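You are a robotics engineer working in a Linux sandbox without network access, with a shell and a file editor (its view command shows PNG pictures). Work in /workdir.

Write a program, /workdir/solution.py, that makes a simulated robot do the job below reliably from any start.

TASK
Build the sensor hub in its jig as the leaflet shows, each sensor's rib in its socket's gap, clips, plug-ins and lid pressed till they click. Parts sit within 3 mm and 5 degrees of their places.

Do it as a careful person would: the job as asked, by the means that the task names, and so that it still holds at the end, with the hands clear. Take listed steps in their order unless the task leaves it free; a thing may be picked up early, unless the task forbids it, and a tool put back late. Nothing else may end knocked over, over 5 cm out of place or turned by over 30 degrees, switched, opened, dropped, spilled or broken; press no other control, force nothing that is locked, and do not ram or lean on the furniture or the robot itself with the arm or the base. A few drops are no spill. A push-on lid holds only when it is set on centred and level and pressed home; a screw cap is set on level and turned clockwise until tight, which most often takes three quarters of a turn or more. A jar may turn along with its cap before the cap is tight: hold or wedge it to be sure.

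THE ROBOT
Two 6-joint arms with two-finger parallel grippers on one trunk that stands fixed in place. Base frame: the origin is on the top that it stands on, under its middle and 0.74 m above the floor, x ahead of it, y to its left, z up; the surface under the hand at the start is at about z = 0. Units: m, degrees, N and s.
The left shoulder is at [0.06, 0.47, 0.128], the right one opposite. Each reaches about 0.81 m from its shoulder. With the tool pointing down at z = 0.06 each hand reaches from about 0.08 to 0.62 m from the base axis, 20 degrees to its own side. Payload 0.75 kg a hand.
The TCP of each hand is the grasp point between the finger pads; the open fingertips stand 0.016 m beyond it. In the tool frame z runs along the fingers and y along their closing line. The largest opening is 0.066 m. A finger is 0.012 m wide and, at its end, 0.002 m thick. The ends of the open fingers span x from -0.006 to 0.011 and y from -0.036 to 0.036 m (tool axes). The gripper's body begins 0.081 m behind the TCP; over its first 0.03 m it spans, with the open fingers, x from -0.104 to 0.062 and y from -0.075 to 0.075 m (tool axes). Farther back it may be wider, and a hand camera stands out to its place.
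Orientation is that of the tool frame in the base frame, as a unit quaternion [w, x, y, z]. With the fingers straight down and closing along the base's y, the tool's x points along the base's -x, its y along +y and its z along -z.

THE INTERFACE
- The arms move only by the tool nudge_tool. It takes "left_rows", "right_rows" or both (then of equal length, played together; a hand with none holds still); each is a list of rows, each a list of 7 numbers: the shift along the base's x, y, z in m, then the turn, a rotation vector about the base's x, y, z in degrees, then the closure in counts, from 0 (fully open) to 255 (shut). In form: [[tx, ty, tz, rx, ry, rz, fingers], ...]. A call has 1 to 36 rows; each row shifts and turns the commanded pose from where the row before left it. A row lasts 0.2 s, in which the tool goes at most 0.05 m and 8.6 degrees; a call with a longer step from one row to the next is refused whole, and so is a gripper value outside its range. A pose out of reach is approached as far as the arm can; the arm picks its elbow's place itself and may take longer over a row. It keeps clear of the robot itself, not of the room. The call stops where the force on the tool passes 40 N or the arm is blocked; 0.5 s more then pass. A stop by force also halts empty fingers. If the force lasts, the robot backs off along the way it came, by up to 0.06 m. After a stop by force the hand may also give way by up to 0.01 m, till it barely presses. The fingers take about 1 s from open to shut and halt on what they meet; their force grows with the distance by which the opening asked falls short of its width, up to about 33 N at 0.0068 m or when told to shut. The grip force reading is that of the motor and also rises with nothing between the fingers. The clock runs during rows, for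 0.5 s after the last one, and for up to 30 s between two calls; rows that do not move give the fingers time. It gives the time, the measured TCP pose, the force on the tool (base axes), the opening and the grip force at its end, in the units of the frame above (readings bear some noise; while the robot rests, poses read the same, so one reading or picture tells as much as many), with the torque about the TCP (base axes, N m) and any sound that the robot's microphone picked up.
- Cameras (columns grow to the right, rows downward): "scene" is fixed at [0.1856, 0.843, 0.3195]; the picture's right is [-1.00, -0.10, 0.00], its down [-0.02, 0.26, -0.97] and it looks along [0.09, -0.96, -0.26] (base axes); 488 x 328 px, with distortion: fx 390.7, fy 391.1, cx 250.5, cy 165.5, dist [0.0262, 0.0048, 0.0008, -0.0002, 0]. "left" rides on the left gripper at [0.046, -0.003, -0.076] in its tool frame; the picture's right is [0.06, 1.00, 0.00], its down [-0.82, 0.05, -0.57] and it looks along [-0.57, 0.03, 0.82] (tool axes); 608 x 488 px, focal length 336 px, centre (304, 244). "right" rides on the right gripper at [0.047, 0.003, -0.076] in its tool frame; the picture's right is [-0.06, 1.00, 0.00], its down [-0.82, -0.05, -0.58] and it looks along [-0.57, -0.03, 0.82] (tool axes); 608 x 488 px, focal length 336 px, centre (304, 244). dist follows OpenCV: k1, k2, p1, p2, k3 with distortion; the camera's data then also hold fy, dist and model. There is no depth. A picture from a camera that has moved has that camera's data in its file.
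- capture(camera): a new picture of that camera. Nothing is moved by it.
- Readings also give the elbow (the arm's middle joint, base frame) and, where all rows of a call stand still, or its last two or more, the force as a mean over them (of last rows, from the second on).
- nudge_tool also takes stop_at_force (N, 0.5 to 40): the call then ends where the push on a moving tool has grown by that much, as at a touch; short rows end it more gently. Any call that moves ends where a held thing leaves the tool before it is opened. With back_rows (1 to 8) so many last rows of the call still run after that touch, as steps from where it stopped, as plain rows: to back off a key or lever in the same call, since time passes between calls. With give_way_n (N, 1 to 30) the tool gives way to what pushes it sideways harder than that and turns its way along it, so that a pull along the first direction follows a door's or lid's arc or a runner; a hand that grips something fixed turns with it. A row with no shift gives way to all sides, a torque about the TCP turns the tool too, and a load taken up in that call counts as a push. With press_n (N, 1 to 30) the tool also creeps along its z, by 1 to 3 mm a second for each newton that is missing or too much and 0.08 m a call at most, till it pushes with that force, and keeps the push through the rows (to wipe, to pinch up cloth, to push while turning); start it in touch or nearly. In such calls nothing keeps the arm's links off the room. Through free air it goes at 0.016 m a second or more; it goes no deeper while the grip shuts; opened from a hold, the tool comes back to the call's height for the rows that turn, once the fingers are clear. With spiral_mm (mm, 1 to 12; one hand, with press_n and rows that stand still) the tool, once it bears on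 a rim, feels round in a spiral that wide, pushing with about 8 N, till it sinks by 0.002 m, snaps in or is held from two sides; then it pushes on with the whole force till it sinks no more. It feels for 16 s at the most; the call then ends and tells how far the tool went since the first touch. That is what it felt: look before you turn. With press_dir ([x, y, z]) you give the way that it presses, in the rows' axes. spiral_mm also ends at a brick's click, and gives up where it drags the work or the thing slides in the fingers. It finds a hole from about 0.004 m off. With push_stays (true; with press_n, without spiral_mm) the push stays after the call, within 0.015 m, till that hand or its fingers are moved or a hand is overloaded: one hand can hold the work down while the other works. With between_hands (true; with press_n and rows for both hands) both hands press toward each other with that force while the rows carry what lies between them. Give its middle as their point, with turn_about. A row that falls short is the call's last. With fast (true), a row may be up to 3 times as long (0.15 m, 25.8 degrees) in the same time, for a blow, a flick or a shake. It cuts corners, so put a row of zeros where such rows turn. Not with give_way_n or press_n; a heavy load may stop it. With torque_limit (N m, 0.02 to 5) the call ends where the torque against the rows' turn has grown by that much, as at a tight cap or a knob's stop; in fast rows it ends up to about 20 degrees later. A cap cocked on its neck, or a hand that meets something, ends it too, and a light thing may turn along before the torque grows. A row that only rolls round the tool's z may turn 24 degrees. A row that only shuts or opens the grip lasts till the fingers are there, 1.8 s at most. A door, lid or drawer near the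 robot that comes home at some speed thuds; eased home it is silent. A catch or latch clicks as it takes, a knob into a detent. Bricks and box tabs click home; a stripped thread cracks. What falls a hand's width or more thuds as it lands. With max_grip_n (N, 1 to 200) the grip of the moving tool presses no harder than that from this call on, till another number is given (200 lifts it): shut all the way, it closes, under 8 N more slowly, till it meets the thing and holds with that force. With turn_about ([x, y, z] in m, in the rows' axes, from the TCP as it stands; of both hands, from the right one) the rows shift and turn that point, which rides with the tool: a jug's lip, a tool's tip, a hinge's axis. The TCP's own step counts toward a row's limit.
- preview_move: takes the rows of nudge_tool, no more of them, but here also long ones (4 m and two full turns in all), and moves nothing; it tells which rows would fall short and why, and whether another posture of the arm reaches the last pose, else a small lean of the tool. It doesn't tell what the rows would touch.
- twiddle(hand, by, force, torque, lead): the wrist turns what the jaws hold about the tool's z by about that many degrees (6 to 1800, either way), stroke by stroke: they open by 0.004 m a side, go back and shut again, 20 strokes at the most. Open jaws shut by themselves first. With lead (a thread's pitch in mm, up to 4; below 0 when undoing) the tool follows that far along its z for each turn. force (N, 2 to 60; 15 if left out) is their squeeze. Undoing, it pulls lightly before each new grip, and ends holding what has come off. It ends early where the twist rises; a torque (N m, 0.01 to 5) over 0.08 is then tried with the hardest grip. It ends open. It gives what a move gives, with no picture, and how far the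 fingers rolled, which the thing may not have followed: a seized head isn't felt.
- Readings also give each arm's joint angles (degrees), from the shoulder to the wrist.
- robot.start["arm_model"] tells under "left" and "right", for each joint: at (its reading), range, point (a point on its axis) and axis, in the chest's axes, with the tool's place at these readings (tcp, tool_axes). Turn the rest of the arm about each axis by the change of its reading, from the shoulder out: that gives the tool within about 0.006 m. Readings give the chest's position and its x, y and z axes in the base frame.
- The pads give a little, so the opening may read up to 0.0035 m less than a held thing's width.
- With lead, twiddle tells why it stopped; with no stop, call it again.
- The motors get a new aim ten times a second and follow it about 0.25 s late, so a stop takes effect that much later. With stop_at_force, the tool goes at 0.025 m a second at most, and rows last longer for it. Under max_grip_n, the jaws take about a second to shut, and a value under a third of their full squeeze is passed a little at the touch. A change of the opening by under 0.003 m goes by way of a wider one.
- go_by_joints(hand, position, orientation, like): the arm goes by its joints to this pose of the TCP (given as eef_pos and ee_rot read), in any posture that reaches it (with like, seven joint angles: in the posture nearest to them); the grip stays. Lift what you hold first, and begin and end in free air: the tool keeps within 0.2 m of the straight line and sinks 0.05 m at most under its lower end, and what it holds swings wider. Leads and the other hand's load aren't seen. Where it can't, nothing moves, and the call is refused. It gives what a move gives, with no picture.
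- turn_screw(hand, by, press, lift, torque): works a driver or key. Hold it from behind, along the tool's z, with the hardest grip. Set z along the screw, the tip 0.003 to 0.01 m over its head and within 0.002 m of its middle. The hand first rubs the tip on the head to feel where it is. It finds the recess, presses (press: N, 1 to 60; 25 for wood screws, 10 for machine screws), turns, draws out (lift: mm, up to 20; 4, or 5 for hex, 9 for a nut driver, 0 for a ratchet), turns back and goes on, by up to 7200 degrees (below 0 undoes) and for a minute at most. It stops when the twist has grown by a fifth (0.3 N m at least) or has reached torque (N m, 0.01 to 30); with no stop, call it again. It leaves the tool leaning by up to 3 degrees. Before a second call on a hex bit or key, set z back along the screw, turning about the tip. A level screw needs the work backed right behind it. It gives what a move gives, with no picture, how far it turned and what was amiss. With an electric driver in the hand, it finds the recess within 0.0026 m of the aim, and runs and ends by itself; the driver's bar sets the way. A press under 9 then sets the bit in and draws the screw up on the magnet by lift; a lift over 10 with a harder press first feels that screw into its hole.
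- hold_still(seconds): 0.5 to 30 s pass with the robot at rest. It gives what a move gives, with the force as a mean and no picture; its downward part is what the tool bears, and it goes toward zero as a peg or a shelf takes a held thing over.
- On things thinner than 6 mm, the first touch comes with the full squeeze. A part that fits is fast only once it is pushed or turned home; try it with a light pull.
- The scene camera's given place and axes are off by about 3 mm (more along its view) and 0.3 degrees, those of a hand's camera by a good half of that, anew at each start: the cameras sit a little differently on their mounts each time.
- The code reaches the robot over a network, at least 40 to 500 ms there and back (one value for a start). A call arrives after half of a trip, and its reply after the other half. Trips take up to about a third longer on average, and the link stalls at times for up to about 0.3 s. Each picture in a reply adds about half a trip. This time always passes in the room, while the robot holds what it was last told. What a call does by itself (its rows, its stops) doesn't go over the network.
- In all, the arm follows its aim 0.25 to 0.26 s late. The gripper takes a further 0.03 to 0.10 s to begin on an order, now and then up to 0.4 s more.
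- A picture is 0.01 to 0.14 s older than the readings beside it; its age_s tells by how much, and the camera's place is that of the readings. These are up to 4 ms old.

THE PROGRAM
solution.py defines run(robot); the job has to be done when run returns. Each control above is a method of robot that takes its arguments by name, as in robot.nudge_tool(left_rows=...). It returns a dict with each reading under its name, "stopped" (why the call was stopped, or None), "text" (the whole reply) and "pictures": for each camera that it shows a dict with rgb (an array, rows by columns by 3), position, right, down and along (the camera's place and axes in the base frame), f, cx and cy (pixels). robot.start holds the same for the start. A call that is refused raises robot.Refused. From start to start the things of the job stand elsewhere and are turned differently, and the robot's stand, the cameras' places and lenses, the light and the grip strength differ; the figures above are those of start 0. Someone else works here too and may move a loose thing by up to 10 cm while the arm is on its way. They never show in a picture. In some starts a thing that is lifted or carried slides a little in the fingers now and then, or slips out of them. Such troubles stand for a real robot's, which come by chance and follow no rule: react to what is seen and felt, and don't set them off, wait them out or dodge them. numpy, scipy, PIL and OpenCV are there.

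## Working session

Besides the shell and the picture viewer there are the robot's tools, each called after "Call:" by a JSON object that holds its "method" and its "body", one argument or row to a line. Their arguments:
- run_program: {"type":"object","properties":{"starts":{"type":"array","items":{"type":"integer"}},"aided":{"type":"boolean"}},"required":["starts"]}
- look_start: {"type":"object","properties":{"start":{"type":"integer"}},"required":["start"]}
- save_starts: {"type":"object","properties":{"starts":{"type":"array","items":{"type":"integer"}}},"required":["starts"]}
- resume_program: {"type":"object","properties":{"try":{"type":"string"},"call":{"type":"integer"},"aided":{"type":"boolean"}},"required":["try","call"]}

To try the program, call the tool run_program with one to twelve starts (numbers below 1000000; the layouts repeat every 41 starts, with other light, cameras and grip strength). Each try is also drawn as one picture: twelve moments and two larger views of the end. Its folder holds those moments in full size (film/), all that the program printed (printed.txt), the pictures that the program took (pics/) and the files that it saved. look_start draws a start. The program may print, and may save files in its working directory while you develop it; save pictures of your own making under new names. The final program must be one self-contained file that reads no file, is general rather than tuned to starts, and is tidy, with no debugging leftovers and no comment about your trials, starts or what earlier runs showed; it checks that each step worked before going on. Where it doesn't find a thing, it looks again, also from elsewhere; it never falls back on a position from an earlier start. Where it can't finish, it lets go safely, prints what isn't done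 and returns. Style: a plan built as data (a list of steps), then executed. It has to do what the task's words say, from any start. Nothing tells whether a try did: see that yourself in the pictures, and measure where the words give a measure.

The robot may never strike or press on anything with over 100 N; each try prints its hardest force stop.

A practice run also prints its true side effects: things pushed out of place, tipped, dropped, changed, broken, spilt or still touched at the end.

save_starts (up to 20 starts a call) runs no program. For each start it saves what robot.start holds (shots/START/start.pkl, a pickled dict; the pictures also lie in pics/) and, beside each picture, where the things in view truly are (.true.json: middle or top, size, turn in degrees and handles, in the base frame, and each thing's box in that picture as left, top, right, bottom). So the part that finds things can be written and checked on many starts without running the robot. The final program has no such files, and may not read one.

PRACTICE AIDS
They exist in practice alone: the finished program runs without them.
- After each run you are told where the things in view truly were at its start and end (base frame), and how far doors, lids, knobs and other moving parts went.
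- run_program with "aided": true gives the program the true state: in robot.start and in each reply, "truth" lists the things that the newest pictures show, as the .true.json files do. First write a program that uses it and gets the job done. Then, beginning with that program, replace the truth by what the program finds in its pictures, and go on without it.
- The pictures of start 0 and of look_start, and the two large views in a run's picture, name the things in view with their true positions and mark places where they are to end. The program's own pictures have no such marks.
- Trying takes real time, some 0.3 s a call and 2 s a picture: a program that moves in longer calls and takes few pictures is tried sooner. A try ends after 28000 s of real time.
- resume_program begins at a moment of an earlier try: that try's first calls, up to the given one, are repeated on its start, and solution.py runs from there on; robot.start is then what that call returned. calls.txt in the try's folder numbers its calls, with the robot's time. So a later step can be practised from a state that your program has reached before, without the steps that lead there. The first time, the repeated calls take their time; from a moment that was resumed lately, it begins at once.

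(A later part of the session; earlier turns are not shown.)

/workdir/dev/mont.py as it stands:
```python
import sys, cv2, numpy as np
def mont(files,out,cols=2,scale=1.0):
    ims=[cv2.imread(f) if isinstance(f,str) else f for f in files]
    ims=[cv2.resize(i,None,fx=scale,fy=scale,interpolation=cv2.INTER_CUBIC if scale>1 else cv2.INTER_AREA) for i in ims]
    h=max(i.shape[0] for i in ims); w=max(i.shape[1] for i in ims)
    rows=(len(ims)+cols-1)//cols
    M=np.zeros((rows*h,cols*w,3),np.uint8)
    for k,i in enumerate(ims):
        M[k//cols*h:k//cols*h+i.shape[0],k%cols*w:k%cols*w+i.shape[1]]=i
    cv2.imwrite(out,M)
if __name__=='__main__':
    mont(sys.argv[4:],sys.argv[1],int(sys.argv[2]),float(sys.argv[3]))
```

```bash
cd /workdir; python3 - <<'E'
import json,pickle
for s in list(range(44))+[82]:
    t=json.load(open(f'/workdir/shots/{s}/pics/000_left.true.json'))['things']
    for x in t:
        if x['tilt']!=0 or 'fuse' in x['name']: print(s,x['name'],x['centre'],x['yaw'],x['tilt'],x['foot_top_z'])
E
python3 dev/mont.py v/a.png 4 1 shots/{5,9,21,36,39,41,18,19,26,38,6,8}/pics/000_scene.png
```

```text
2 red fuse [0.382, -0.064, 0.007] 63.0 116 [0.0, 0.013]
3 red fuse [0.414, -0.029, 0.002] -88.0 88 [-0.001, 0.005]
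4 red fuse [0.357, 0.0, 0.002] 119.0 88 [-0.001, 0.005]
8 red fuse [0.373, -0.255, 0.002] 85.0 88 [-0.001, 0.005]
9 red fuse [0.397, -0.204, 0.002] -151.0 88 [-0.001, 0.005]
12 red fuse [0.396, -0.181, 0.002] -132.0 88 [-0.001, 0.005]
14 red fuse [0.191, -0.186, 0.006] -31.0 88 [0.003, 0.009]
15 red fuse [0.408, -0.256, 0.002] -142.0 88 [-0.001, 0.005]
16 red fuse [0.145, -0.156, 0.002] -172.0 88 [-0.001, 0.005]
17 red fuse [0.439, -0.321, 0.002] 152.0 88 [-0.001, 0.005]
18 red fuse [0.142, -0.298, 0.002] -47.0 88 [-0.001, 0.005]
19 red fuse [0.147, -0.132, 0.002] 30.0 88 [-0.001, 0.005]
20 red fuse [0.238, -0.101, 0.002] -141.0 88 [-0.001, 0.005]
22 red fuse [0.494, -0.072, 0.002] 157.0 88 [-0.001, 0.005]
23 red fuse [0.416, -0.083, 0.002] 171.0 88 [-0.001, 0.005]
25 red fuse [0.533, -0.048, 0.002] 142.0 88 [-0.001, 0.005]
27 white spacer [0.188, 0.29, 0.006] -77.0 90 [-0.003, 0.015]
27 red fuse [0.41, -0.316, 0.002] -153.0 88 [-0.001, 0.005]
29 blue relay [0.188, -0.24, 0.008] -59.0 90 [0.0, 0.015]
31 red fuse [0.419, -0.052, 0.002] 106.0 88 [-0.001, 0.005]
32 red fuse [0.166, -0.247, 0.002] 100.0 88 [-0.001, 0.005]
33 red fuse [0.292, -0.354, 0.006] -122.0 88 [0.003, 0.009]
34 red fuse [0.424, -0.072, 0.002] -5.0 88 [-0.001, 0.005]
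35 flex sensor [0.145, -0.229, 0.006] -103.0 90 [-0.003, 0.014]
35 red fuse [0.38, -0.171, 0.002] -173.0 88 [-0.001, 0.005]
36 red fuse [0.219, -0.393, 0.002] 174.0 88 [-0.001, 0.005]
38 red fuse [0.359, -0.312, 0.013] -13.0 8 [0.002, 0.024]
39 red fuse [0.463, -0.227, 0.002] 73.0 88 [-0.001, 0.005]
40 red fuse [0.181, -0.107, 0.002] -47.0 88 [-0.001, 0.005]
42 red fuse [0.316, -0.401, 0.008] 82.0 126 [0.0, 0.015]
43 red fuse [0.382, -0.064, 0.007] 63.0 116 [0.0, 0.013]
```

View /workdir/v/a.png

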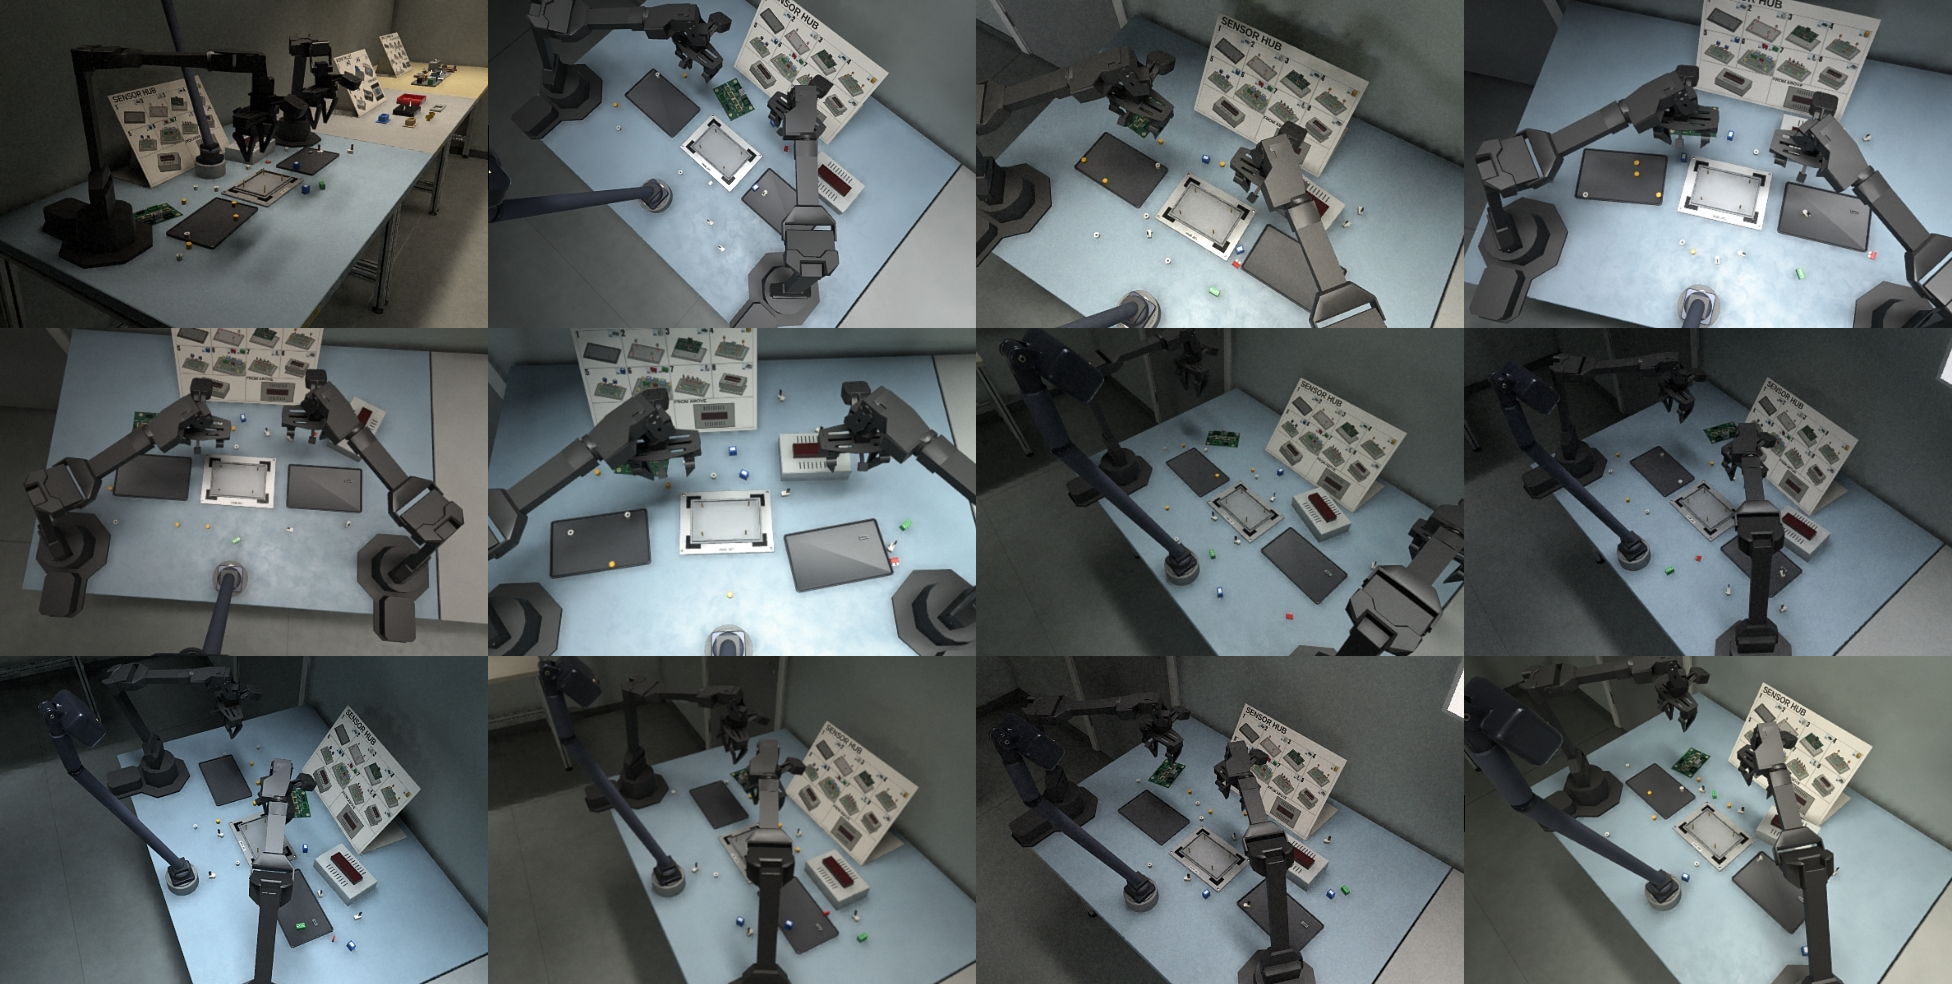

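```bash
cd /workdir; cat > dev/base0.py <<'E'
import numpy as np, cv2, os, pickle, time, sys
from scipy.spatial.transform import Rotation as Rot
def quat(q): return Rot.from_quat([q[1],q[2],q[3],q[0]]).as_matrix()
DOWN=np.diag([-1.,1,-1])
def rz(a): return Rot.from_euler('z',a,degrees=True).as_matrix()
def ry(a): return Rot.from_euler('y',a,degrees=True).as_matrix()
def rx(a): return Rot.from_euler('x',a,degrees=True).as_matrix()
class Bot:
    def __init__(s,robot):
        s.r=robot; s.last=robot.start; s.g={'left':0,'right':0}; s.log=[]
        s.cmd={h:s.pose(h) for h in ('left','right')}
    def pose(s,h): return np.array(s.last[h+'_eef_pos']),quat(s.last[h+'_ee_rot'])
    def rows(s,h,p,R,step=0.03,rstep=7,extra=0):
        p0,R0=s.cmd[h]; d=np.array(p)-p0; rv=Rot.from_matrix(R@R0.T).as_rotvec(degrees=True)
        n=int(max(1,np.ceil(np.linalg.norm(d)/step),np.ceil(np.linalg.norm(rv)/rstep)))
        return [[*(d/n),*(rv/n),s.g[h]]]*n+[[0]*6+[s.g[h]]]*extra
    def go(s,h,p,R,step=0.03,extra=0,frommeas=False,**k):
        if frommeas: s.cmd[h]=s.pose(h)
        rows=[[float(v) for v in r] for r in s.rows(h,p,R,step,extra=extra)]
        for i in range(0,len(rows),36):
            s.last=s.r.nudge_tool(**{h+'_rows':rows[i:i+36]},**k)
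        s.cmd[h]=(np.array(p,float),R)
        pm,Rm=s.pose(h)
        print(h,'t',s.last['time_s'],'to',np.round(p,4),'err mm',np.round((pm-p)*1e3,1),'deg',Rot.from_matrix(Rm@R.T).as_rotvec(degrees=True).round(1),'F',s.last[h+'_ft_force'],s.last['stopped'],list(s.last['pictures']))
        return s.last
    def cap(s,c):
        r=s.r.capture(camera=c); s.log.append(r); return r
    def save(s,name='log.pkl'): pickle.dump(s.log,open(name,'wb'))
E
cat dev/base0.py - > solution.py <<'E'
def run(robot):
    print(os.getcwd(), os.listdir('.'), os.path.exists('/workdir/dev/base0.py'), os.cpu_count())
    b=Bot(robot)
    r=b.go('left',[0.35,0.1,0.2],DOWN); print(r['text']); print(r.keys())
    for i in range(3): b.go('left',[0.35,0.1,0.2],DOWN)
    b.go('left',[0.42,0.1,0.17],ry(-60)@DOWN)
    r=b.cap('left'); print(r['text'], r.keys()); print(len(r.get('truth',[])))
    b.go('left',[0.42,0.1,0.2],ry(-30)@DOWN); b.cap('left')
    b.go('left',[0.5,0.15,0.2],ry(-30)@DOWN); b.cap('left')
    b.go('left',[0.5,0.0,0.2],ry(-30)@DOWN); b.cap('left')
    b.go('left',[0.52,0.15,0.26],ry(-30)@DOWN); b.cap('left')
    b.go('left',[0.52,0.0,0.26],ry(-30)@DOWN); b.cap('left')
    b.save()
E
```

```text
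(no output)
```

Call:
{"method": "run_program", "body": {
  "starts": [0],
  "aided": true
}}

```text
start 0: the program ran to its end; ended at 15 s after 16 calls; force stops 0; side effects: none; picture: runs/005_start0/film.png
truly, at the start (base frame, m): hub board middle [0.473, 0.21, 0.012], turned -97.0 degrees; white spacer middle [0.316, 0.236, 0.011], turned 159.0 degrees; white spacer middle [0.275, 0.366, 0.011], turned -108.0 degrees; white spacer middle [0.458, 0.099, 0.007], turned 122.0 degrees; white spacer middle [0.416, 0.029, 0.007], turned 149.0 degrees; yellow board clip middle [0.436, 0.322, 0.007], turned 25.0 degrees; yellow board clip middle [0.196, 0.263, 0.011], turned 38.0 degrees; yellow board clip middle [0.393, 0.143, 0.007], turned -175.0 degrees; yellow board clip middle [0.118, -0.005, 0.007], turned -161.0 degrees; flex sensor middle [0.646, -0.157, 0.018], turned -137.0 degrees; flex sensor middle [0.218, -0.385, 0.018], turned 150.0 degrees; flex sensor middle [0.538, -0.251, 0.018], turned 43.0 degrees; flex sensor middle [0.363, -0.148, 0.018], turned 97.0 degrees; blue relay middle [0.415, -0.048, 0.012], turned -120.0 degrees; blue relay middle [0.484, -0.021, 0.012], turned 95.0 degrees; green terminal block middle [0.27, -0.429, 0.01], turned 126.0 degrees
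truly, at the end (base frame, m): hub board middle [0.473, 0.21, 0.012], turned -97.0 degrees; white spacer middle [0.316, 0.236, 0.011], turned 159.0 degrees; white spacer middle [0.275, 0.366, 0.011], turned -108.0 degrees; white spacer middle [0.458, 0.099, 0.007], turned 122.0 degrees; white spacer middle [0.416, 0.029, 0.007], turned 149.0 degrees; yellow board clip middle [0.436, 0.322, 0.007], turned 25.0 degrees; yellow board clip middle [0.196, 0.263, 0.011], turned 38.0 degrees; yellow board clip middle [0.393, 0.143, 0.007], turned -175.0 degrees; yellow board clip middle [0.118, -0.005, 0.007], turned -161.0 degrees; flex sensor middle [0.646, -0.157, 0.018], turned -137.0 degrees; flex sensor middle [0.218, -0.385, 0.018], turned 150.0 degrees; flex sensor middle [0.538, -0.251, 0.018], turned 43.0 degrees; flex sensor middle [0.363, -0.148, 0.018], turned 97.0 degrees; blue relay middle [0.415, -0.048, 0.012], turned -120.0 degrees; blue relay middle [0.484, -0.021, 0.012], turned 95.0 degrees; green terminal block middle [0.27, -0.429, 0.01], turned 126.0 degrees
/workdir/runs/005_start0 ['.link', 'solution.py', 'printed.txt', 'pics'] True 2
left t 1.0 to [0.35 0.1  0.2 ] err mm [ 0.6 -1.3 -3.8] deg [0.6 0.5 0.1] F [5.2, -6.6, 2.1] None []
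time_s: 1.0
left_eef_pos: [0.3506, 0.0987, 0.1962]
left_ee_rot: [-0.004, -0.001, 1.0, 0.005]
left_ft_force: [5.2, -6.6, 2.1]
left_torque: [0.11, 0.08, 0.01]
left_opening: 0.0659
left_gripper_force: 0.1
left_joint angles: [51.9, 23.6, 0.0, 63.2, 0.1, 94.1, 52.0]
left_elbow: [0.1679, 0.332, 0.3791]
right_eef_pos: [0.3041, -0.1794, 0.2808]
right_ee_rot: [-0.005, -0.003, 1.0, -0.006]
right_ft_force: [-2.0, -3.6, -2.9]
right_torque: [0.05, -0.1, 0.01]
right_opening: 0.0659
right_gripper_force: 0.0
right_joint angles: [50.0, 5.6, 0.0, 72.9, 0.0, 102.4, 49.6]
right_elbow: [0.1169, -0.4021, 0.421]
left joints allow a turn about the tool's z of: [220.0, -120.0]
chest position: [0.0001, -0.0001, 0.128]
chest axes: [[1.0, 0.0, 0.0], [0.0, 1.0, 0.0], [0.0, 0.0, 1.0]]
dict_keys(['stopped', 'text', 'time_s', 'left_eef_pos', 'left_ee_rot', 'left_ft_force', 'left_torque', 'left_opening', 'left_gripper_force', 'left_joint angles', 'left_elbow', 'right_eef_pos', 'right_ee_rot', 'right_ft_force', 'right_torque', 'right_opening', 'right_gripper_force', 'right_joint angles', 'right_elbow', "left joints allow a turn about the tool's z of", 'chest position', 'chest axes', 'truth', 'pictures'])
left t 1.9 to [0.35 0.1  0.2 ] err mm [ 0.  -0.7 -5.1] deg [0.6 0.6 0. ] F [4.6, -7.6, 2.2] None []
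left t 2.7 to [0.35 0.1  0.2 ] err mm [-0.1 -0.6 -5. ] deg [0.6 0.6 0. ] F [5.5, -7.3, 2.8] None []
left t 3.6 to [0.35 0.1  0.2 ] err mm [-0.1 -0.5 -5. ] deg [0.6 0.6 0. ] F [5.3, -6.3, 1.7] None []
left t 6.0 to [0.42 0.1  0.17] err mm [-0.2  2.5  6.4] deg [-0.5  0.1 -0.5] F [0.4, -0.8, 2.9] None []
taken dict_keys(['stopped', 'text', 'taken', 'truth', 'pictures'])
16
left t 8.0 to [0.42 0.1  0.2 ] err mm [-1.9  2.   1.4] deg [-0.1 -0.4 -0.5] F [-3.9, 5.9, -2.6] None []
left t 9.6 to [0.5  0.15 0.2 ] err mm [-3.4  4.   0.8] deg [ 0.2  0.2 -0.4] F [-5.2, 4.1, -1.1] None []
left t 11.5 to [0.5 0.  0.2] err mm [-2.2 29.8 -8.4] deg [ 0.4  0.5 -0.7] F [2.1, -3.3, 1.6] None []
left t 13.5 to [0.52 0.15 0.26] err mm [ -0.1  30.7 -11.7] deg [ 0.7  1.2 -0.3] F [4.4, -3.5, 0.4] None []
left t 15.2 to [0.52 0.   0.26] err mm [-2.6 85.5 -6.8] deg [ 0.3  0.7 -0.6] F [0.1, 0.4, 0.0] None []
```

```bash
cd /workdir; ls runs/005_start0 runs/005_start0/pics runs/005_start0/film; cat runs/005_start0/calls.txt | cut -c1-200; python3 dev/mont.py v/a.png 3 1 $(ls runs/005_start0/pics/*left.png | tail -6); python3 -c "
import cv2;a=cv2.imread('v/a.png');cv2.imwrite('v/a.png',a[::-1,::-1])"
```

```text
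runs/005_start0:
calls.txt
film
film.png
log.pkl
pics
printed.txt
solution.py

runs/005_start0/film:
00_0s.png
01_0s.png
02_6s.png
03_6s.png
04_6s.png
05_6s.png
06_11s.png
07_11s.png
08_11s.png
09_11s.png
10_15s.png
11_15s.png

runs/005_start0/pics:
000_left.json
000_left.png
000_right.json
000_right.png
000_scene.json
000_scene.png
007_left.json
007_left.png
009_left.json
009_left.png
011_left.json
011_left.png
014_left.json
014_left.png
016_left.json
016_left.png
018_left.json
018_left.png
1 1.0 s nudge_tool
2 1.9 s nudge_tool
3 2.7 s nudge_tool
4 3.6 s nudge_tool
5 6.0 s nudge_tool
6 6.2 s capture
7 8.0 s nudge_tool
8 8.1 s capture
9 9.6 s nudge_tool
10 9.7 s capture
11 11.5 s nudge_tool
12 11.6 s capture
13 13.5 s nudge_tool
14 13.6 s capture
15 15.2 s nudge_tool
16 15.3 s capture
```

View /workdir/v/a.png

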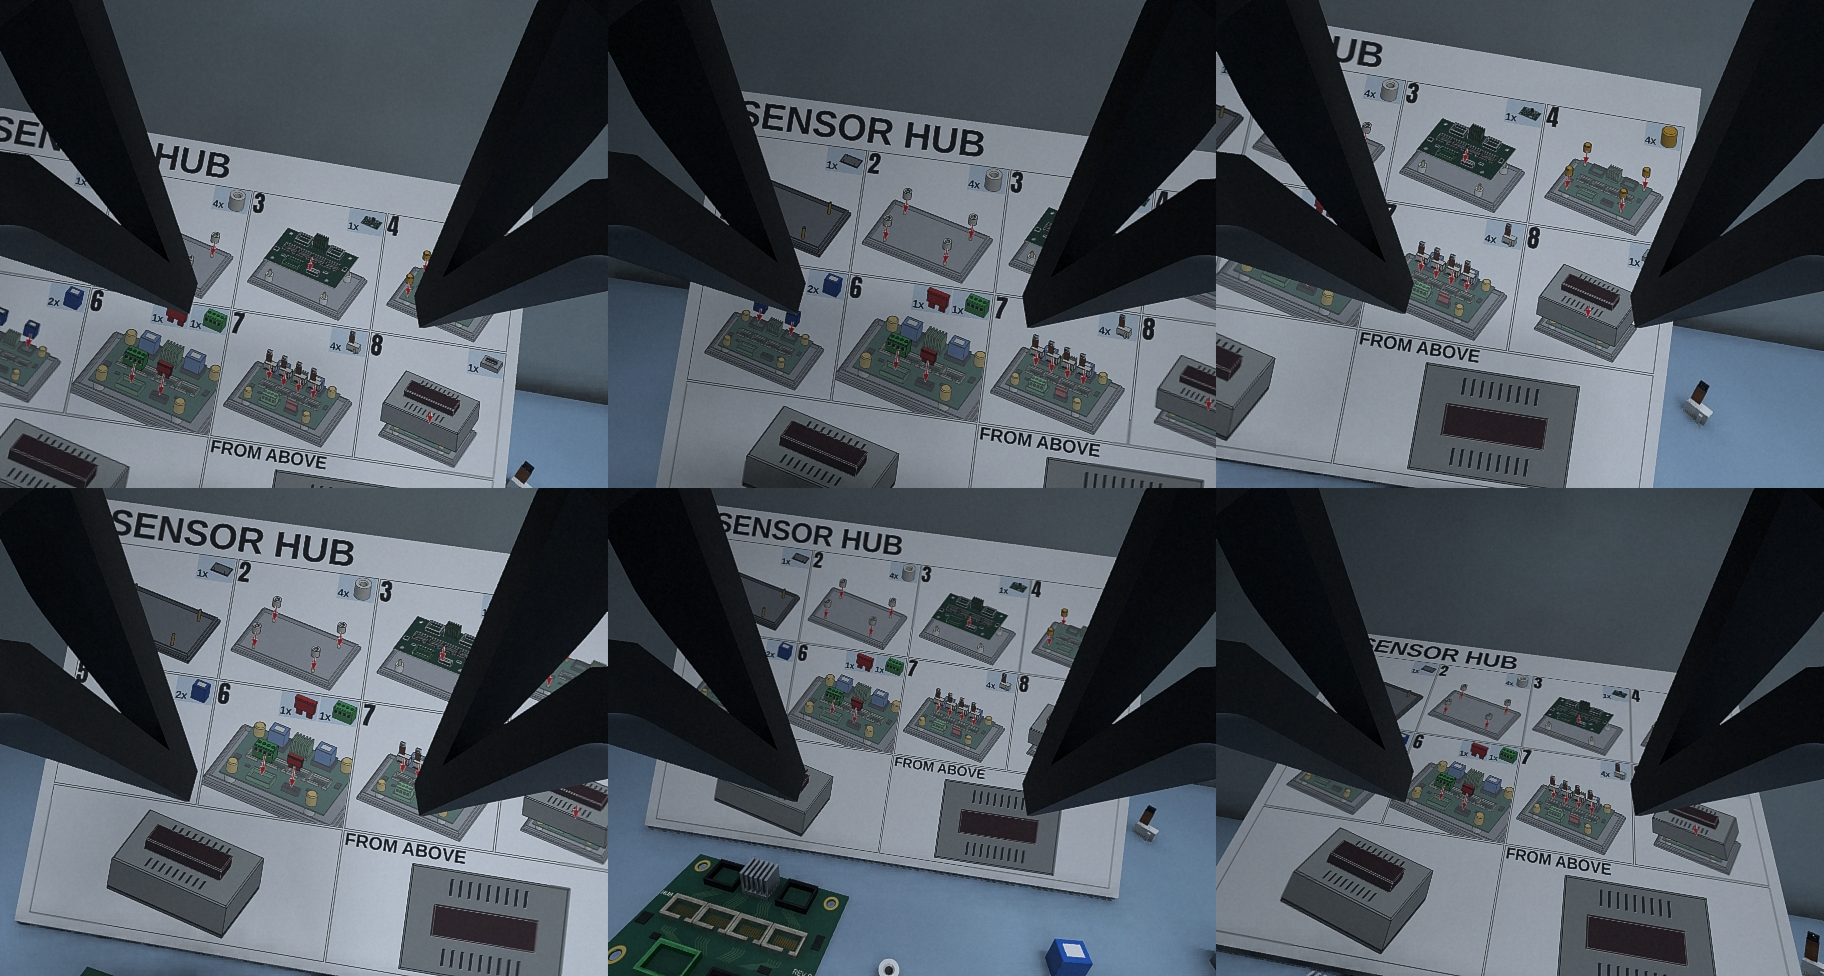

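View /workdir/runs/005_start0/film.png

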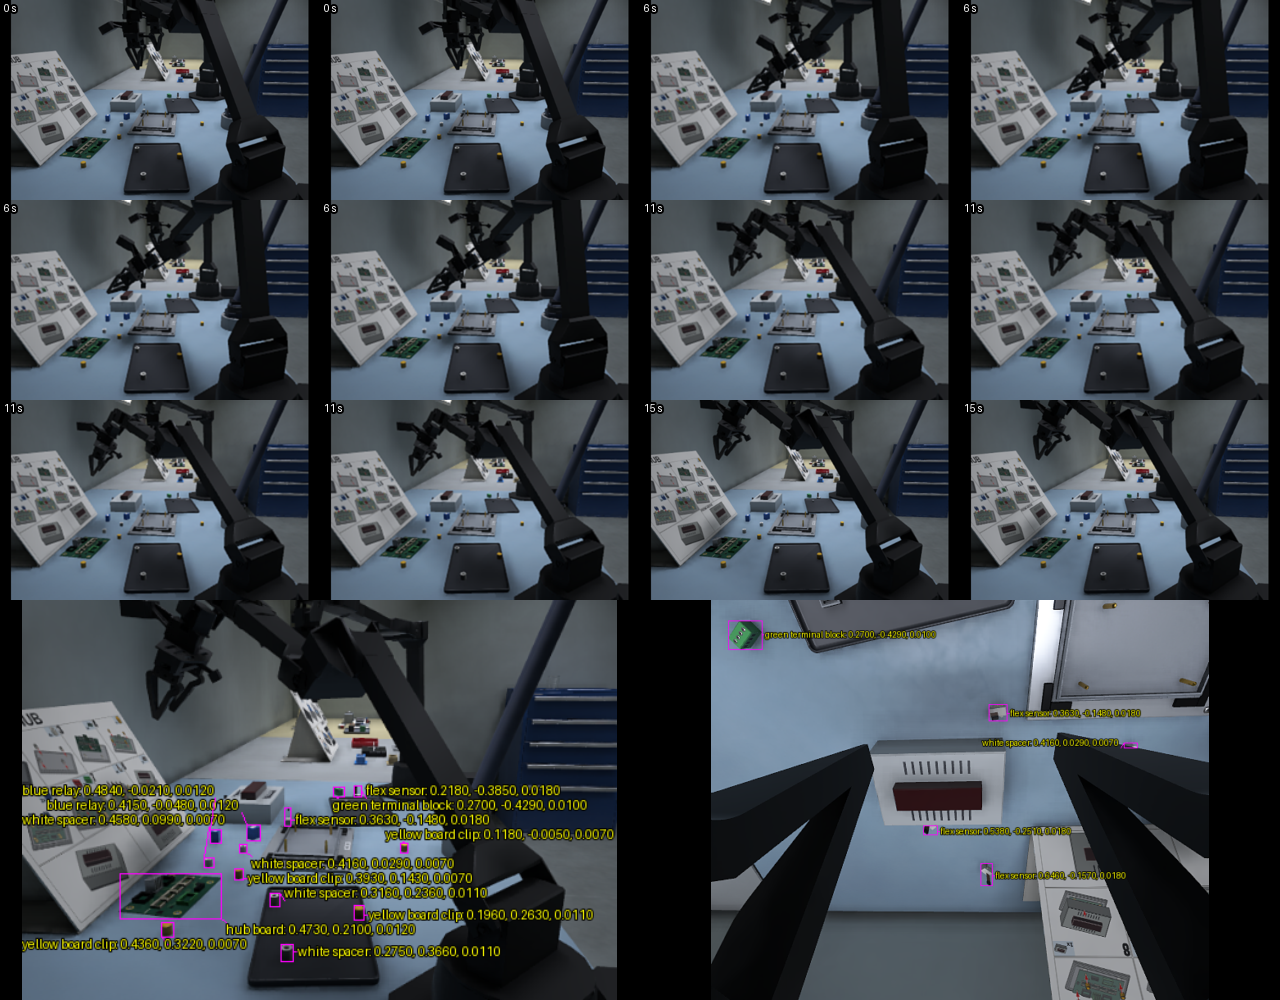

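```bash
cd /workdir
cat > dev/kin.py <<'E'
import numpy as np
from scipy.spatial.transform import Rotation as Rot
L1,L2,L3=0.30594,0.30,0.1997
def rz(a): c,s=np.cos(a),np.sin(a); return np.array([[c,-s,0],[s,c,0],[0,0,1.]])
def ry(a): c,s=np.cos(a),np.sin(a); return np.array([[c,0,s],[0,1.,0],[-s,0,c]])
def rx(a): c,s=np.cos(a),np.sin(a); return np.array([[1.,0,0],[0,c,-s],[0,s,c]])
SH={'left':np.array([.06,.47,.128]),'right':np.array([.06,-.47,.128])}
def fk(h,q):
    R=rz(q[0])@ry(q[1]); p=SH[h]+L1*R[:,2]
    R=R@ry(q[2]); p=p+L2*R[:,2]
    R=R@rz(q[3])@ry(q[4])@rz(q[5]); return p+L3*R[:,2],R
def ik(h,p,R):
    w=p-L3*R[:,2]-SH[h]; d=np.linalg.norm(w)
    c=(d*d-L1*L1-L2*L2)/(2*L1*L2)
    if abs(c)>1: return None
    q2=np.arccos(c); q0=np.arctan2(w[1],w[0])
    q1=np.arctan2(np.hypot(w[0],w[1]),w[2])-np.arctan2(L2*np.sin(q2),L1+L2*c)
    M=(rz(q0)@ry(q1+q2)).T@R
    return np.array([q0,q1,q2,np.arctan2(M[1,2],M[0,2]),np.arccos(M[2,2]),np.arctan2(M[2,1],-M[2,0])])
if __name__=='__main__':
    import pickle
    for s in range(6):
        d=pickle.load(open(f'/workdir/shots/{s}/start.pkl','rb'))
        for h in SH:
            q=d[h+'_ee_rot']; R=Rot.from_quat(q[1:]+q[:1]).as_matrix()
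            m=d['arm_model'][h]; P=np.array(m['point'])
            c=d['pictures'][h]; Rc=np.array([c['right'],c['down'],c['along']]).T
            print(h,np.degrees(ik(h,np.array(d[h+'_eef_pos']),R)).round(2),m['at'],np.linalg.norm([P[3]-P[1],P[5]-P[3],m['tcp']-P[5]],axis=1).round(4), (R.T@(c['position']-d[h+'_eef_pos'])).round(4), Rot.from_matrix(R.T@Rc).as_euler('zyx',degrees=True).round(1))
E
python3 dev/kin.py
```

```text
left [-5.5130e+01  4.6460e+01  2.5080e+01 -1.0000e-02  1.0945e+02 -5.4900e+01] [55.1, 35.36, 0.0, 36.05, 0.1, 109.6, 54.84] [0.3058 0.3    0.1997] [ 0.0452 -0.0029 -0.0755] [ 85.9 -35.   -2.4]
right [ 4.9980e+01  1.6850e+01  6.1720e+01 -2.0000e-02  1.0217e+02  4.9630e+01] [49.96, 5.63, 0.0, 72.89, 0.02, 102.24, 49.56] [0.3058 0.3    0.1997] [ 0.0457  0.0026 -0.0764] [ 94.2 -35.    2.4]
left [-40.52  17.61  73.16  -0.1   90.05 -40.4 ] [40.52, 6.48, 0.0, 84.22, 0.12, 90.21, 40.32] [0.3059 0.3    0.1997] [ 0.0459 -0.0041 -0.0756] [ 85.9 -35.   -2.4]
right [ 5.4330e+01  3.9940e+01  4.0240e+01 -1.0000e-02  1.0081e+02  5.3990e+01] [54.31, 28.69, 0.0, 51.46, 0.06, 100.85, 54.02] [0.3059 0.3001 0.1997] [ 0.0464  0.002  -0.0766] [ 94.3 -35.    2.5]
left [-3.978e+01  1.496e+01  7.246e+01 -1.000e-02  9.331e+01 -3.967e+01] [39.79, 3.86, 0.0, 83.51, 0.04, 93.5, 39.61] [0.3059 0.2999 0.1997] [ 0.0471 -0.0019 -0.0757] [ 85.9 -35.   -2.4]
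right [6.1520e+01 3.4880e+01 4.2500e+01 2.0000e-02 1.0355e+02 6.1180e+01] [61.53, 23.63, 0.0, 53.74, 0.03, 103.53, 61.19] [0.3059 0.2999 0.1997] [ 0.0469  0.0037 -0.0761] [ 94.3 -35.1   2.5]
left [-22.62  12.81  73.26   0.16  94.74 -22.49] [22.58, 1.65, 0.0, 84.41, -0.08, 94.79, 22.38] [0.3059 0.3    0.1997] [ 0.0465 -0.0035 -0.0755] [ 85.9 -34.9  -2.4]
right [ 6.2180e+01  4.0900e+01  3.1120e+01 -3.0000e-02  1.0901e+02  6.1820e+01] [62.17, 29.63, 0.0, 42.43, 0.04, 108.94, 61.81] [0.3059 0.3    0.1997] [ 0.0469  0.0023 -0.076 ] [ 94.2 -35.    2.3]
left [-48.97   8.69  64.07  -0.14 107.97 -48.9 ] [48.98, -2.51, 0.0, 75.24, 0.18, 108.06, 48.84] [0.3059 0.2999 0.1997] [ 0.0454 -0.0038 -0.0754] [ 85.9 -35.1  -2.4]
right [5.5450e+01 4.7170e+01 2.7770e+01 2.0000e-02 1.0604e+02 5.5220e+01] [55.42, 35.94, 0.0, 38.99, 0.06, 106.08, 55.19] [0.3059 0.3    0.1997] [ 0.046   0.002  -0.0762] [ 94.3 -35.1   2.4]
left [-5.365e+01  3.609e+01  4.642e+01  2.000e-02  9.848e+01 -5.331e+01] [53.62, 24.95, 0.0, 57.5, 0.05, 98.6, 53.33] [0.3059 0.3    0.1997] [ 0.0456 -0.0042 -0.0754] [ 85.7 -35.   -2.5]
right [ 3.878e+01  1.015e+01  8.225e+01 -7.000e-02  8.824e+01  3.844e+01] [38.74, -1.05, 0.0, 93.42, 0.01, 88.34, 38.41] [0.3059 0.3    0.1997] [ 0.0463  0.002  -0.0764] [ 94.2 -35.    2.4]
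```

```bash
cd /workdir; cat > dev/base1.py <<'E'
import sys; sys.path.insert(0,'/workdir/dev')
import numpy as np, cv2, os, pickle, time, json
from kin import *
D=np.radians
def quat(q): return Rot.from_quat([q[1],q[2],q[3],q[0]]).as_matrix()
DOWN=np.diag([-1.,1,-1])
START=int(os.getcwd().split('start')[-1].split('_')[0]) if 'start' in os.getcwd() else 0
LOG=open('log.txt','w')
def log(*a): print(*a,file=LOG,flush=True)
def things(s=None):
    return json.load(open(f'/workdir/shots/{START%41 if s is None else s}/pics/000_left.true.json'))['things']
class Bot:
    def __init__(s,robot):
        s.r=robot; s.last=robot.start; s.g={'left':0,'right':0}; s.log=[]; s.moves=[]
        s.cmd={h:s.pose(h) for h in ('left','right')}
    def pose(s,h): return np.array(s.last[h+'_eef_pos']),quat(s.last[h+'_ee_rot'])
    def rows(s,h,p,R,step=0.03,rstep=8,extra=0):
        p0,R0=s.cmd[h]; d=np.array(p)-p0; rv=Rot.from_matrix(R@R0.T).as_rotvec(degrees=True)
        n=int(max(1,np.ceil(np.linalg.norm(d)/step),np.ceil(np.linalg.norm(rv)/rstep)))
        return [[*(d/n),*(rv/n),s.g[h]]]*n+[[0]*6+[s.g[h]]]*extra
    def go(s,h,p,R,step=0.03,extra=1,**k):
        p=np.array(p,float)
        if ik(h,p,R) is None or ik(h,p,R)[2]<D(8) or abs(ik(h,p,R)[5])>D(168) or ik(h,p,R)[4]>D(122): log('unreachable',h,p); return None
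        rows=[[float(v) for v in r] for r in s.rows(h,p,R,step,extra=extra)]
        t=time.time()
        for i in range(0,len(rows),36):
            s.last=s.r.nudge_tool(**{h+'_rows':rows[i:i+36]},**k)
        s.cmd[h]=(p,R)
        pm,Rm=s.pose(h); s.moves.append((h,p,R,s.last))
        log(h,'t',s.last['time_s'],'to',np.round(p,4),'err mm',np.round((pm-p)*1e3,1),'deg',Rot.from_matrix(Rm@R.T).as_rotvec(degrees=True).round(1),'F',s.last[h+'_ft_force'],s.last[h+'_opening'],s.last['stopped'],'real',round(time.time()-t,2),len(rows))
        return s.last
    def cap(s,c,tag=''):
        t=time.time(); r=s.r.capture(camera=c); s.log.append(dict(tag=tag,cam=c,pic=r['pictures'][c],state={k:v for k,v in s.last.items() if k not in('pictures','text')},truth=r.get('truth'))); log('cap',len(s.log)-1,tag,round(time.time()-t,2),time.strftime('%X')); return r
    def save(s,name='log.pkl'): pickle.dump(s.log,open(name,'wb')); pickle.dump(s.moves,open('moves.pkl','wb'))
    def az(s,h,p): d=np.array(p)-SH[h]; return np.arctan2(d[1],d[0])
    def orbit(s,h,c,tag,yaws,z,back=0.0,lean=0):
        a=s.az(h,c)
        s.go(h,[*s.cmd[h][0][:2],max(0.13,s.cmd[h][0][2])],s.cmd[h][1])
        first=True
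        for y in yaws:
            R=rz(a+D(y))@ry(-D(lean))@DOWN; p=np.array([c[0],c[1],z])+back*R[:,0]
            if first:
                s.go(h,[p[0],p[1],max(z,0.13)],rz(a)@DOWN); s.go(h,[p[0],p[1],max(z,0.13)],R); first=False
            if s.go(h,p,R,extra=2): s.cap(h,tag)
E
cat > solution.py <<'E'
import sys; sys.path.insert(0,'/workdir/dev')
from base1 import *
def run(robot):
    b=Bot(robot); T=things()
    Y=[-150,-100,-50,0,50,100,150]
    if START==1:
        h='right'
        b.go('left',[0.3,0.45,0.22],DOWN)
        b.orbit(h,T[11]['centre'],'sensor',Y,0.07,-0.025)
        b.orbit(h,[0.316,-0.401,0],'fuse',Y,0.045,-0.015)
        b.orbit(h,T[13]['centre'],'relay',Y,0.056,-0.015)
        b.orbit(h,T[15]['centre'],'block',Y[1:-1],0.06,-0.015)
        b.orbit(h,[0.41,-0.2,0],'lid',Y[1:-1],0.14,0.0)
        b.orbit(h,[0.25,0.0,0],'jig',Y,0.1,0.0)
        b.go(h,[0.3,-0.2,0.15],rz(D(45))@DOWN)
        for g in (0,100,200,255):
            b.g[h]=g; b.go(h,[0.3,-0.1,0.1],rz(D(90))@DOWN,extra=6); b.cap(h,'grip')
    else:
        h='left'
        b.go('right',[0.3,-0.45,0.22],DOWN)
        b.orbit(h,T[0]['centre'],'board',Y[1:-1],0.06,0.0)
        b.orbit(h,T[1]['centre'],'spacer',[0,50],0.048,-0.015)
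        b.orbit(h,T[8]['centre'],'clip',[0,50],0.045,-0.015)
        b.orbit(h,[0.29,-0.05,0],'jig',[-30,0,30],0.07,0.0,20)
    b.save()
E
```

```text
(no output)
```

Call:
{"method": "run_program", "body": {
  "starts": [1,2]
}}

```text
start 1: the program ran to its end; ended at 163 s after 104 calls; force stops 0; side effects: none; picture: runs/006_start1/film.png
truly, at the start (base frame, m): hub board middle [0.416, 0.146, 0.012], turned -97.0 degrees; white spacer middle [0.374, 0.032, 0.007], turned -80.0 degrees; white spacer middle [0.118, 0.019, 0.007], turned -77.0 degrees; white spacer middle [0.151, 0.182, 0.007], turned 34.0 degrees; white spacer middle [0.418, 0.283, 0.007], turned -11.0 degrees; yellow board clip middle [0.225, 0.269, 0.011], turned 178.0 degrees; yellow board clip middle [0.362, -0.063, 0.007], turned -134.0 degrees; yellow board clip middle [0.111, -0.097, 0.007], turned -101.0 degrees; yellow board clip middle [0.315, 0.363, 0.007], turned 125.0 degrees; flex sensor middle [0.415, -0.048, 0.018], turned 157.0 degrees; flex sensor middle [0.454, -0.002, 0.018], turned -53.0 degrees; flex sensor middle [0.268, -0.489, 0.018], turned 0.0 degrees; flex sensor middle [0.083, -0.171, 0.018], turned -88.0 degrees; blue relay middle [0.486, -0.324, 0.012], turned -65.0 degrees; blue relay middle [0.074, -0.118, 0.012], turned 94.0 degrees; green terminal block middle [0.039, -0.213, 0.01], turned 20.0 degrees
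truly, at the end (base frame, m): hub board middle [0.416, 0.146, 0.012], turned -97.0 degrees; white spacer middle [0.374, 0.032, 0.007], turned -80.0 degrees; white spacer middle [0.118, 0.019, 0.007], turned -77.0 degrees; white spacer middle [0.151, 0.182, 0.007], turned 34.0 degrees; white spacer middle [0.418, 0.283, 0.007], turned -11.0 degrees; yellow board clip middle [0.225, 0.269, 0.011], turned 178.0 degrees; yellow board clip middle [0.362, -0.063, 0.007], turned -134.0 degrees; yellow board clip middle [0.111, -0.097, 0.007], turned -101.0 degrees; yellow board clip middle [0.315, 0.363, 0.007], turned 125.0 degrees; flex sensor middle [0.415, -0.048, 0.018], turned 157.0 degrees; flex sensor middle [0.454, -0.002, 0.018], turned -53.0 degrees; flex sensor middle [0.268, -0.489, 0.018], turned 0.0 degrees; flex sensor middle [0.083, -0.171, 0.018], turned -88.0 degrees; blue relay middle [0.074, -0.118, 0.012], turned 94.0 degrees; green terminal block middle [0.039, -0.213, 0.01], turned 20.0 degrees; hub lid middle [0.407, -0.199, 0.033], turned 73.0 degrees

start 2: the program ran to its end; ended at 61 s after 37 calls; force stops 0; side effects: none; picture: runs/006_start2/film.png
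truly, at the start (base frame, m): hub board middle [0.45, 0.16, 0.012], turned -90.0 degrees; white spacer middle [0.298, 0.272, 0.011], turned -17.0 degrees; white spacer middle [0.54, 0.252, 0.007], turned 161.0 degrees; white spacer middle [0.151, -0.004, 0.007], turned -8.0 degrees; white spacer middle [0.153, 0.328, 0.007], turned -46.0 degrees; yellow board clip middle [0.487, 0.042, 0.007], turned 157.0 degrees; yellow board clip middle [0.412, 0.017, 0.007], turned -44.0 degrees; yellow board clip middle [0.065, 0.025, 0.007], turned -169.0 degrees; yellow board clip middle [0.134, 0.138, 0.007], turned 66.0 degrees; flex sensor middle [0.171, -0.418, 0.022], turned -174.0 degrees; flex sensor middle [0.351, -0.342, 0.018], turned 150.0 degrees; flex sensor middle [0.265, -0.25, 0.022], turned -102.0 degrees; flex sensor middle [0.244, -0.311, 0.022], turned 8.0 degrees; blue relay middle [0.487, -0.009, 0.012], turned 72.0 degrees; blue relay middle [0.436, -0.139, 0.012], turned -154.0 degrees; red fuse middle [0.382, -0.064, 0.007], turned 63.0 degrees
truly, at the end (base frame, m): hub board middle [0.45, 0.16, 0.012], turned -90.0 degrees; white spacer middle [0.298, 0.272, 0.011], turned -17.0 degrees; white spacer middle [0.151, -0.004, 0.007], turned -8.0 degrees; white spacer middle [0.153, 0.328, 0.007], turned -46.0 degrees; yellow board clip middle [0.487, 0.042, 0.007], turned 157.0 degrees; yellow board clip middle [0.412, 0.017, 0.007], turned -44.0 degrees; yellow board clip middle [0.065, 0.025, 0.007], turned -169.0 degrees; yellow board clip middle [0.134, 0.138, 0.007], turned 66.0 degrees; flex sensor middle [0.171, -0.418, 0.022], turned -174.0 degrees; flex sensor middle [0.351, -0.342, 0.018], turned 150.0 degrees; flex sensor middle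 [0.265, -0.25, 0.022], turned -102.0 degrees; flex sensor middle [0.244, -0.311, 0.022], turned 8.0 degrees; blue relay middle [0.487, -0.009, 0.012], turned 72.0 degrees; blue relay middle [0.436, -0.139, 0.012], turned -154.0 degrees; green terminal block middle [0.542, -0.302, 0.01], turned -37.0 degrees; red fuse middle [0.382, -0.064, 0.007], turned 63.0 degrees
```

```bash
cd /workdir; ls runs; for d in runs/*start1 runs/*start2; do grep -c . $d/log.txt; grep cap $d/log.txt | sed -n '1p;$p'; grep -v "None\|cap" $d/log.txt; tail -4 $d/log.txt; done
```

```text
002_start0
005_start0
006_start1
006_start2
104
cap 0 sensor 1.03 11:21:21
cap 41 grip 0.65 11:23:49
right t 160.3 to [ 0.3 -0.1  0.1] err mm [ 0.1 -4.5  4.5] deg [-0.2  1.6 -0.2] F [-0.7, -1.3, 0.6] 0.0141 None real 1.51 7
cap 40 grip 0.81 11:23:47
right t 162.6 to [ 0.3 -0.1  0.1] err mm [ 0.  -4.3  4.4] deg [-0.1  1.5 -0.2] F [-0.8, -1.0, 0.5] 0.0 None real 1.26 7
cap 41 grip 0.65 11:23:49
37
cap 0 board 1.29 11:21:17
cap 11 jig 1.12 11:22:07
left t 57.9 to [ 0.29 -0.05  0.07] err mm [ -0.4   4.3 -15.8] deg [ 1.2  1.2 -0.3] F [3.5, -7.5, -1.7] 0.066 None real 1.87 6
cap 10 jig 0.98 11:22:04
left t 60.4 to [ 0.29 -0.05  0.07] err mm [-1.9  4.6 -2.3] deg [-0.   0.1 -0.3] F [-2.7, 6.8, 0.2] 0.066 None real 1.77 6
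cap 11 jig 1.12 11:22:07
```

```bash
cd /workdir; cat > dev/sheet.py <<'E'
import sys,pickle,cv2,numpy as np
sys.path.insert(0,'/workdir/dev')
from mont import mont
def load(run): return pickle.load(open(f'/workdir/runs/{run}/log.pkl','rb'))
def sheet(L,tags,crop,cols,scale,out='/workdir/v/a.png',gamma=0.8):
    ims=[]
    for i,e in enumerate(L):
        if e['tag'] in tags or i in tags:
            a=e['pic']['rgb'][crop[1]:crop[3],crop[0]:crop[2],::-1][::-1,::-1]
            a=(255*(a/255.)**gamma).astype(np.uint8).copy(); cv2.putText(a,str(i),(2,10),0,0.35,(0,255,255)); ims.append(a)
    mont(ims,out,cols,scale)
E
python3 -c "
from dev.sheet import *
sheet(load('006_start1'),['sensor','fuse','relay','block'],(215,10,395,190),7,1.5)"
```

```text
(no output)
```

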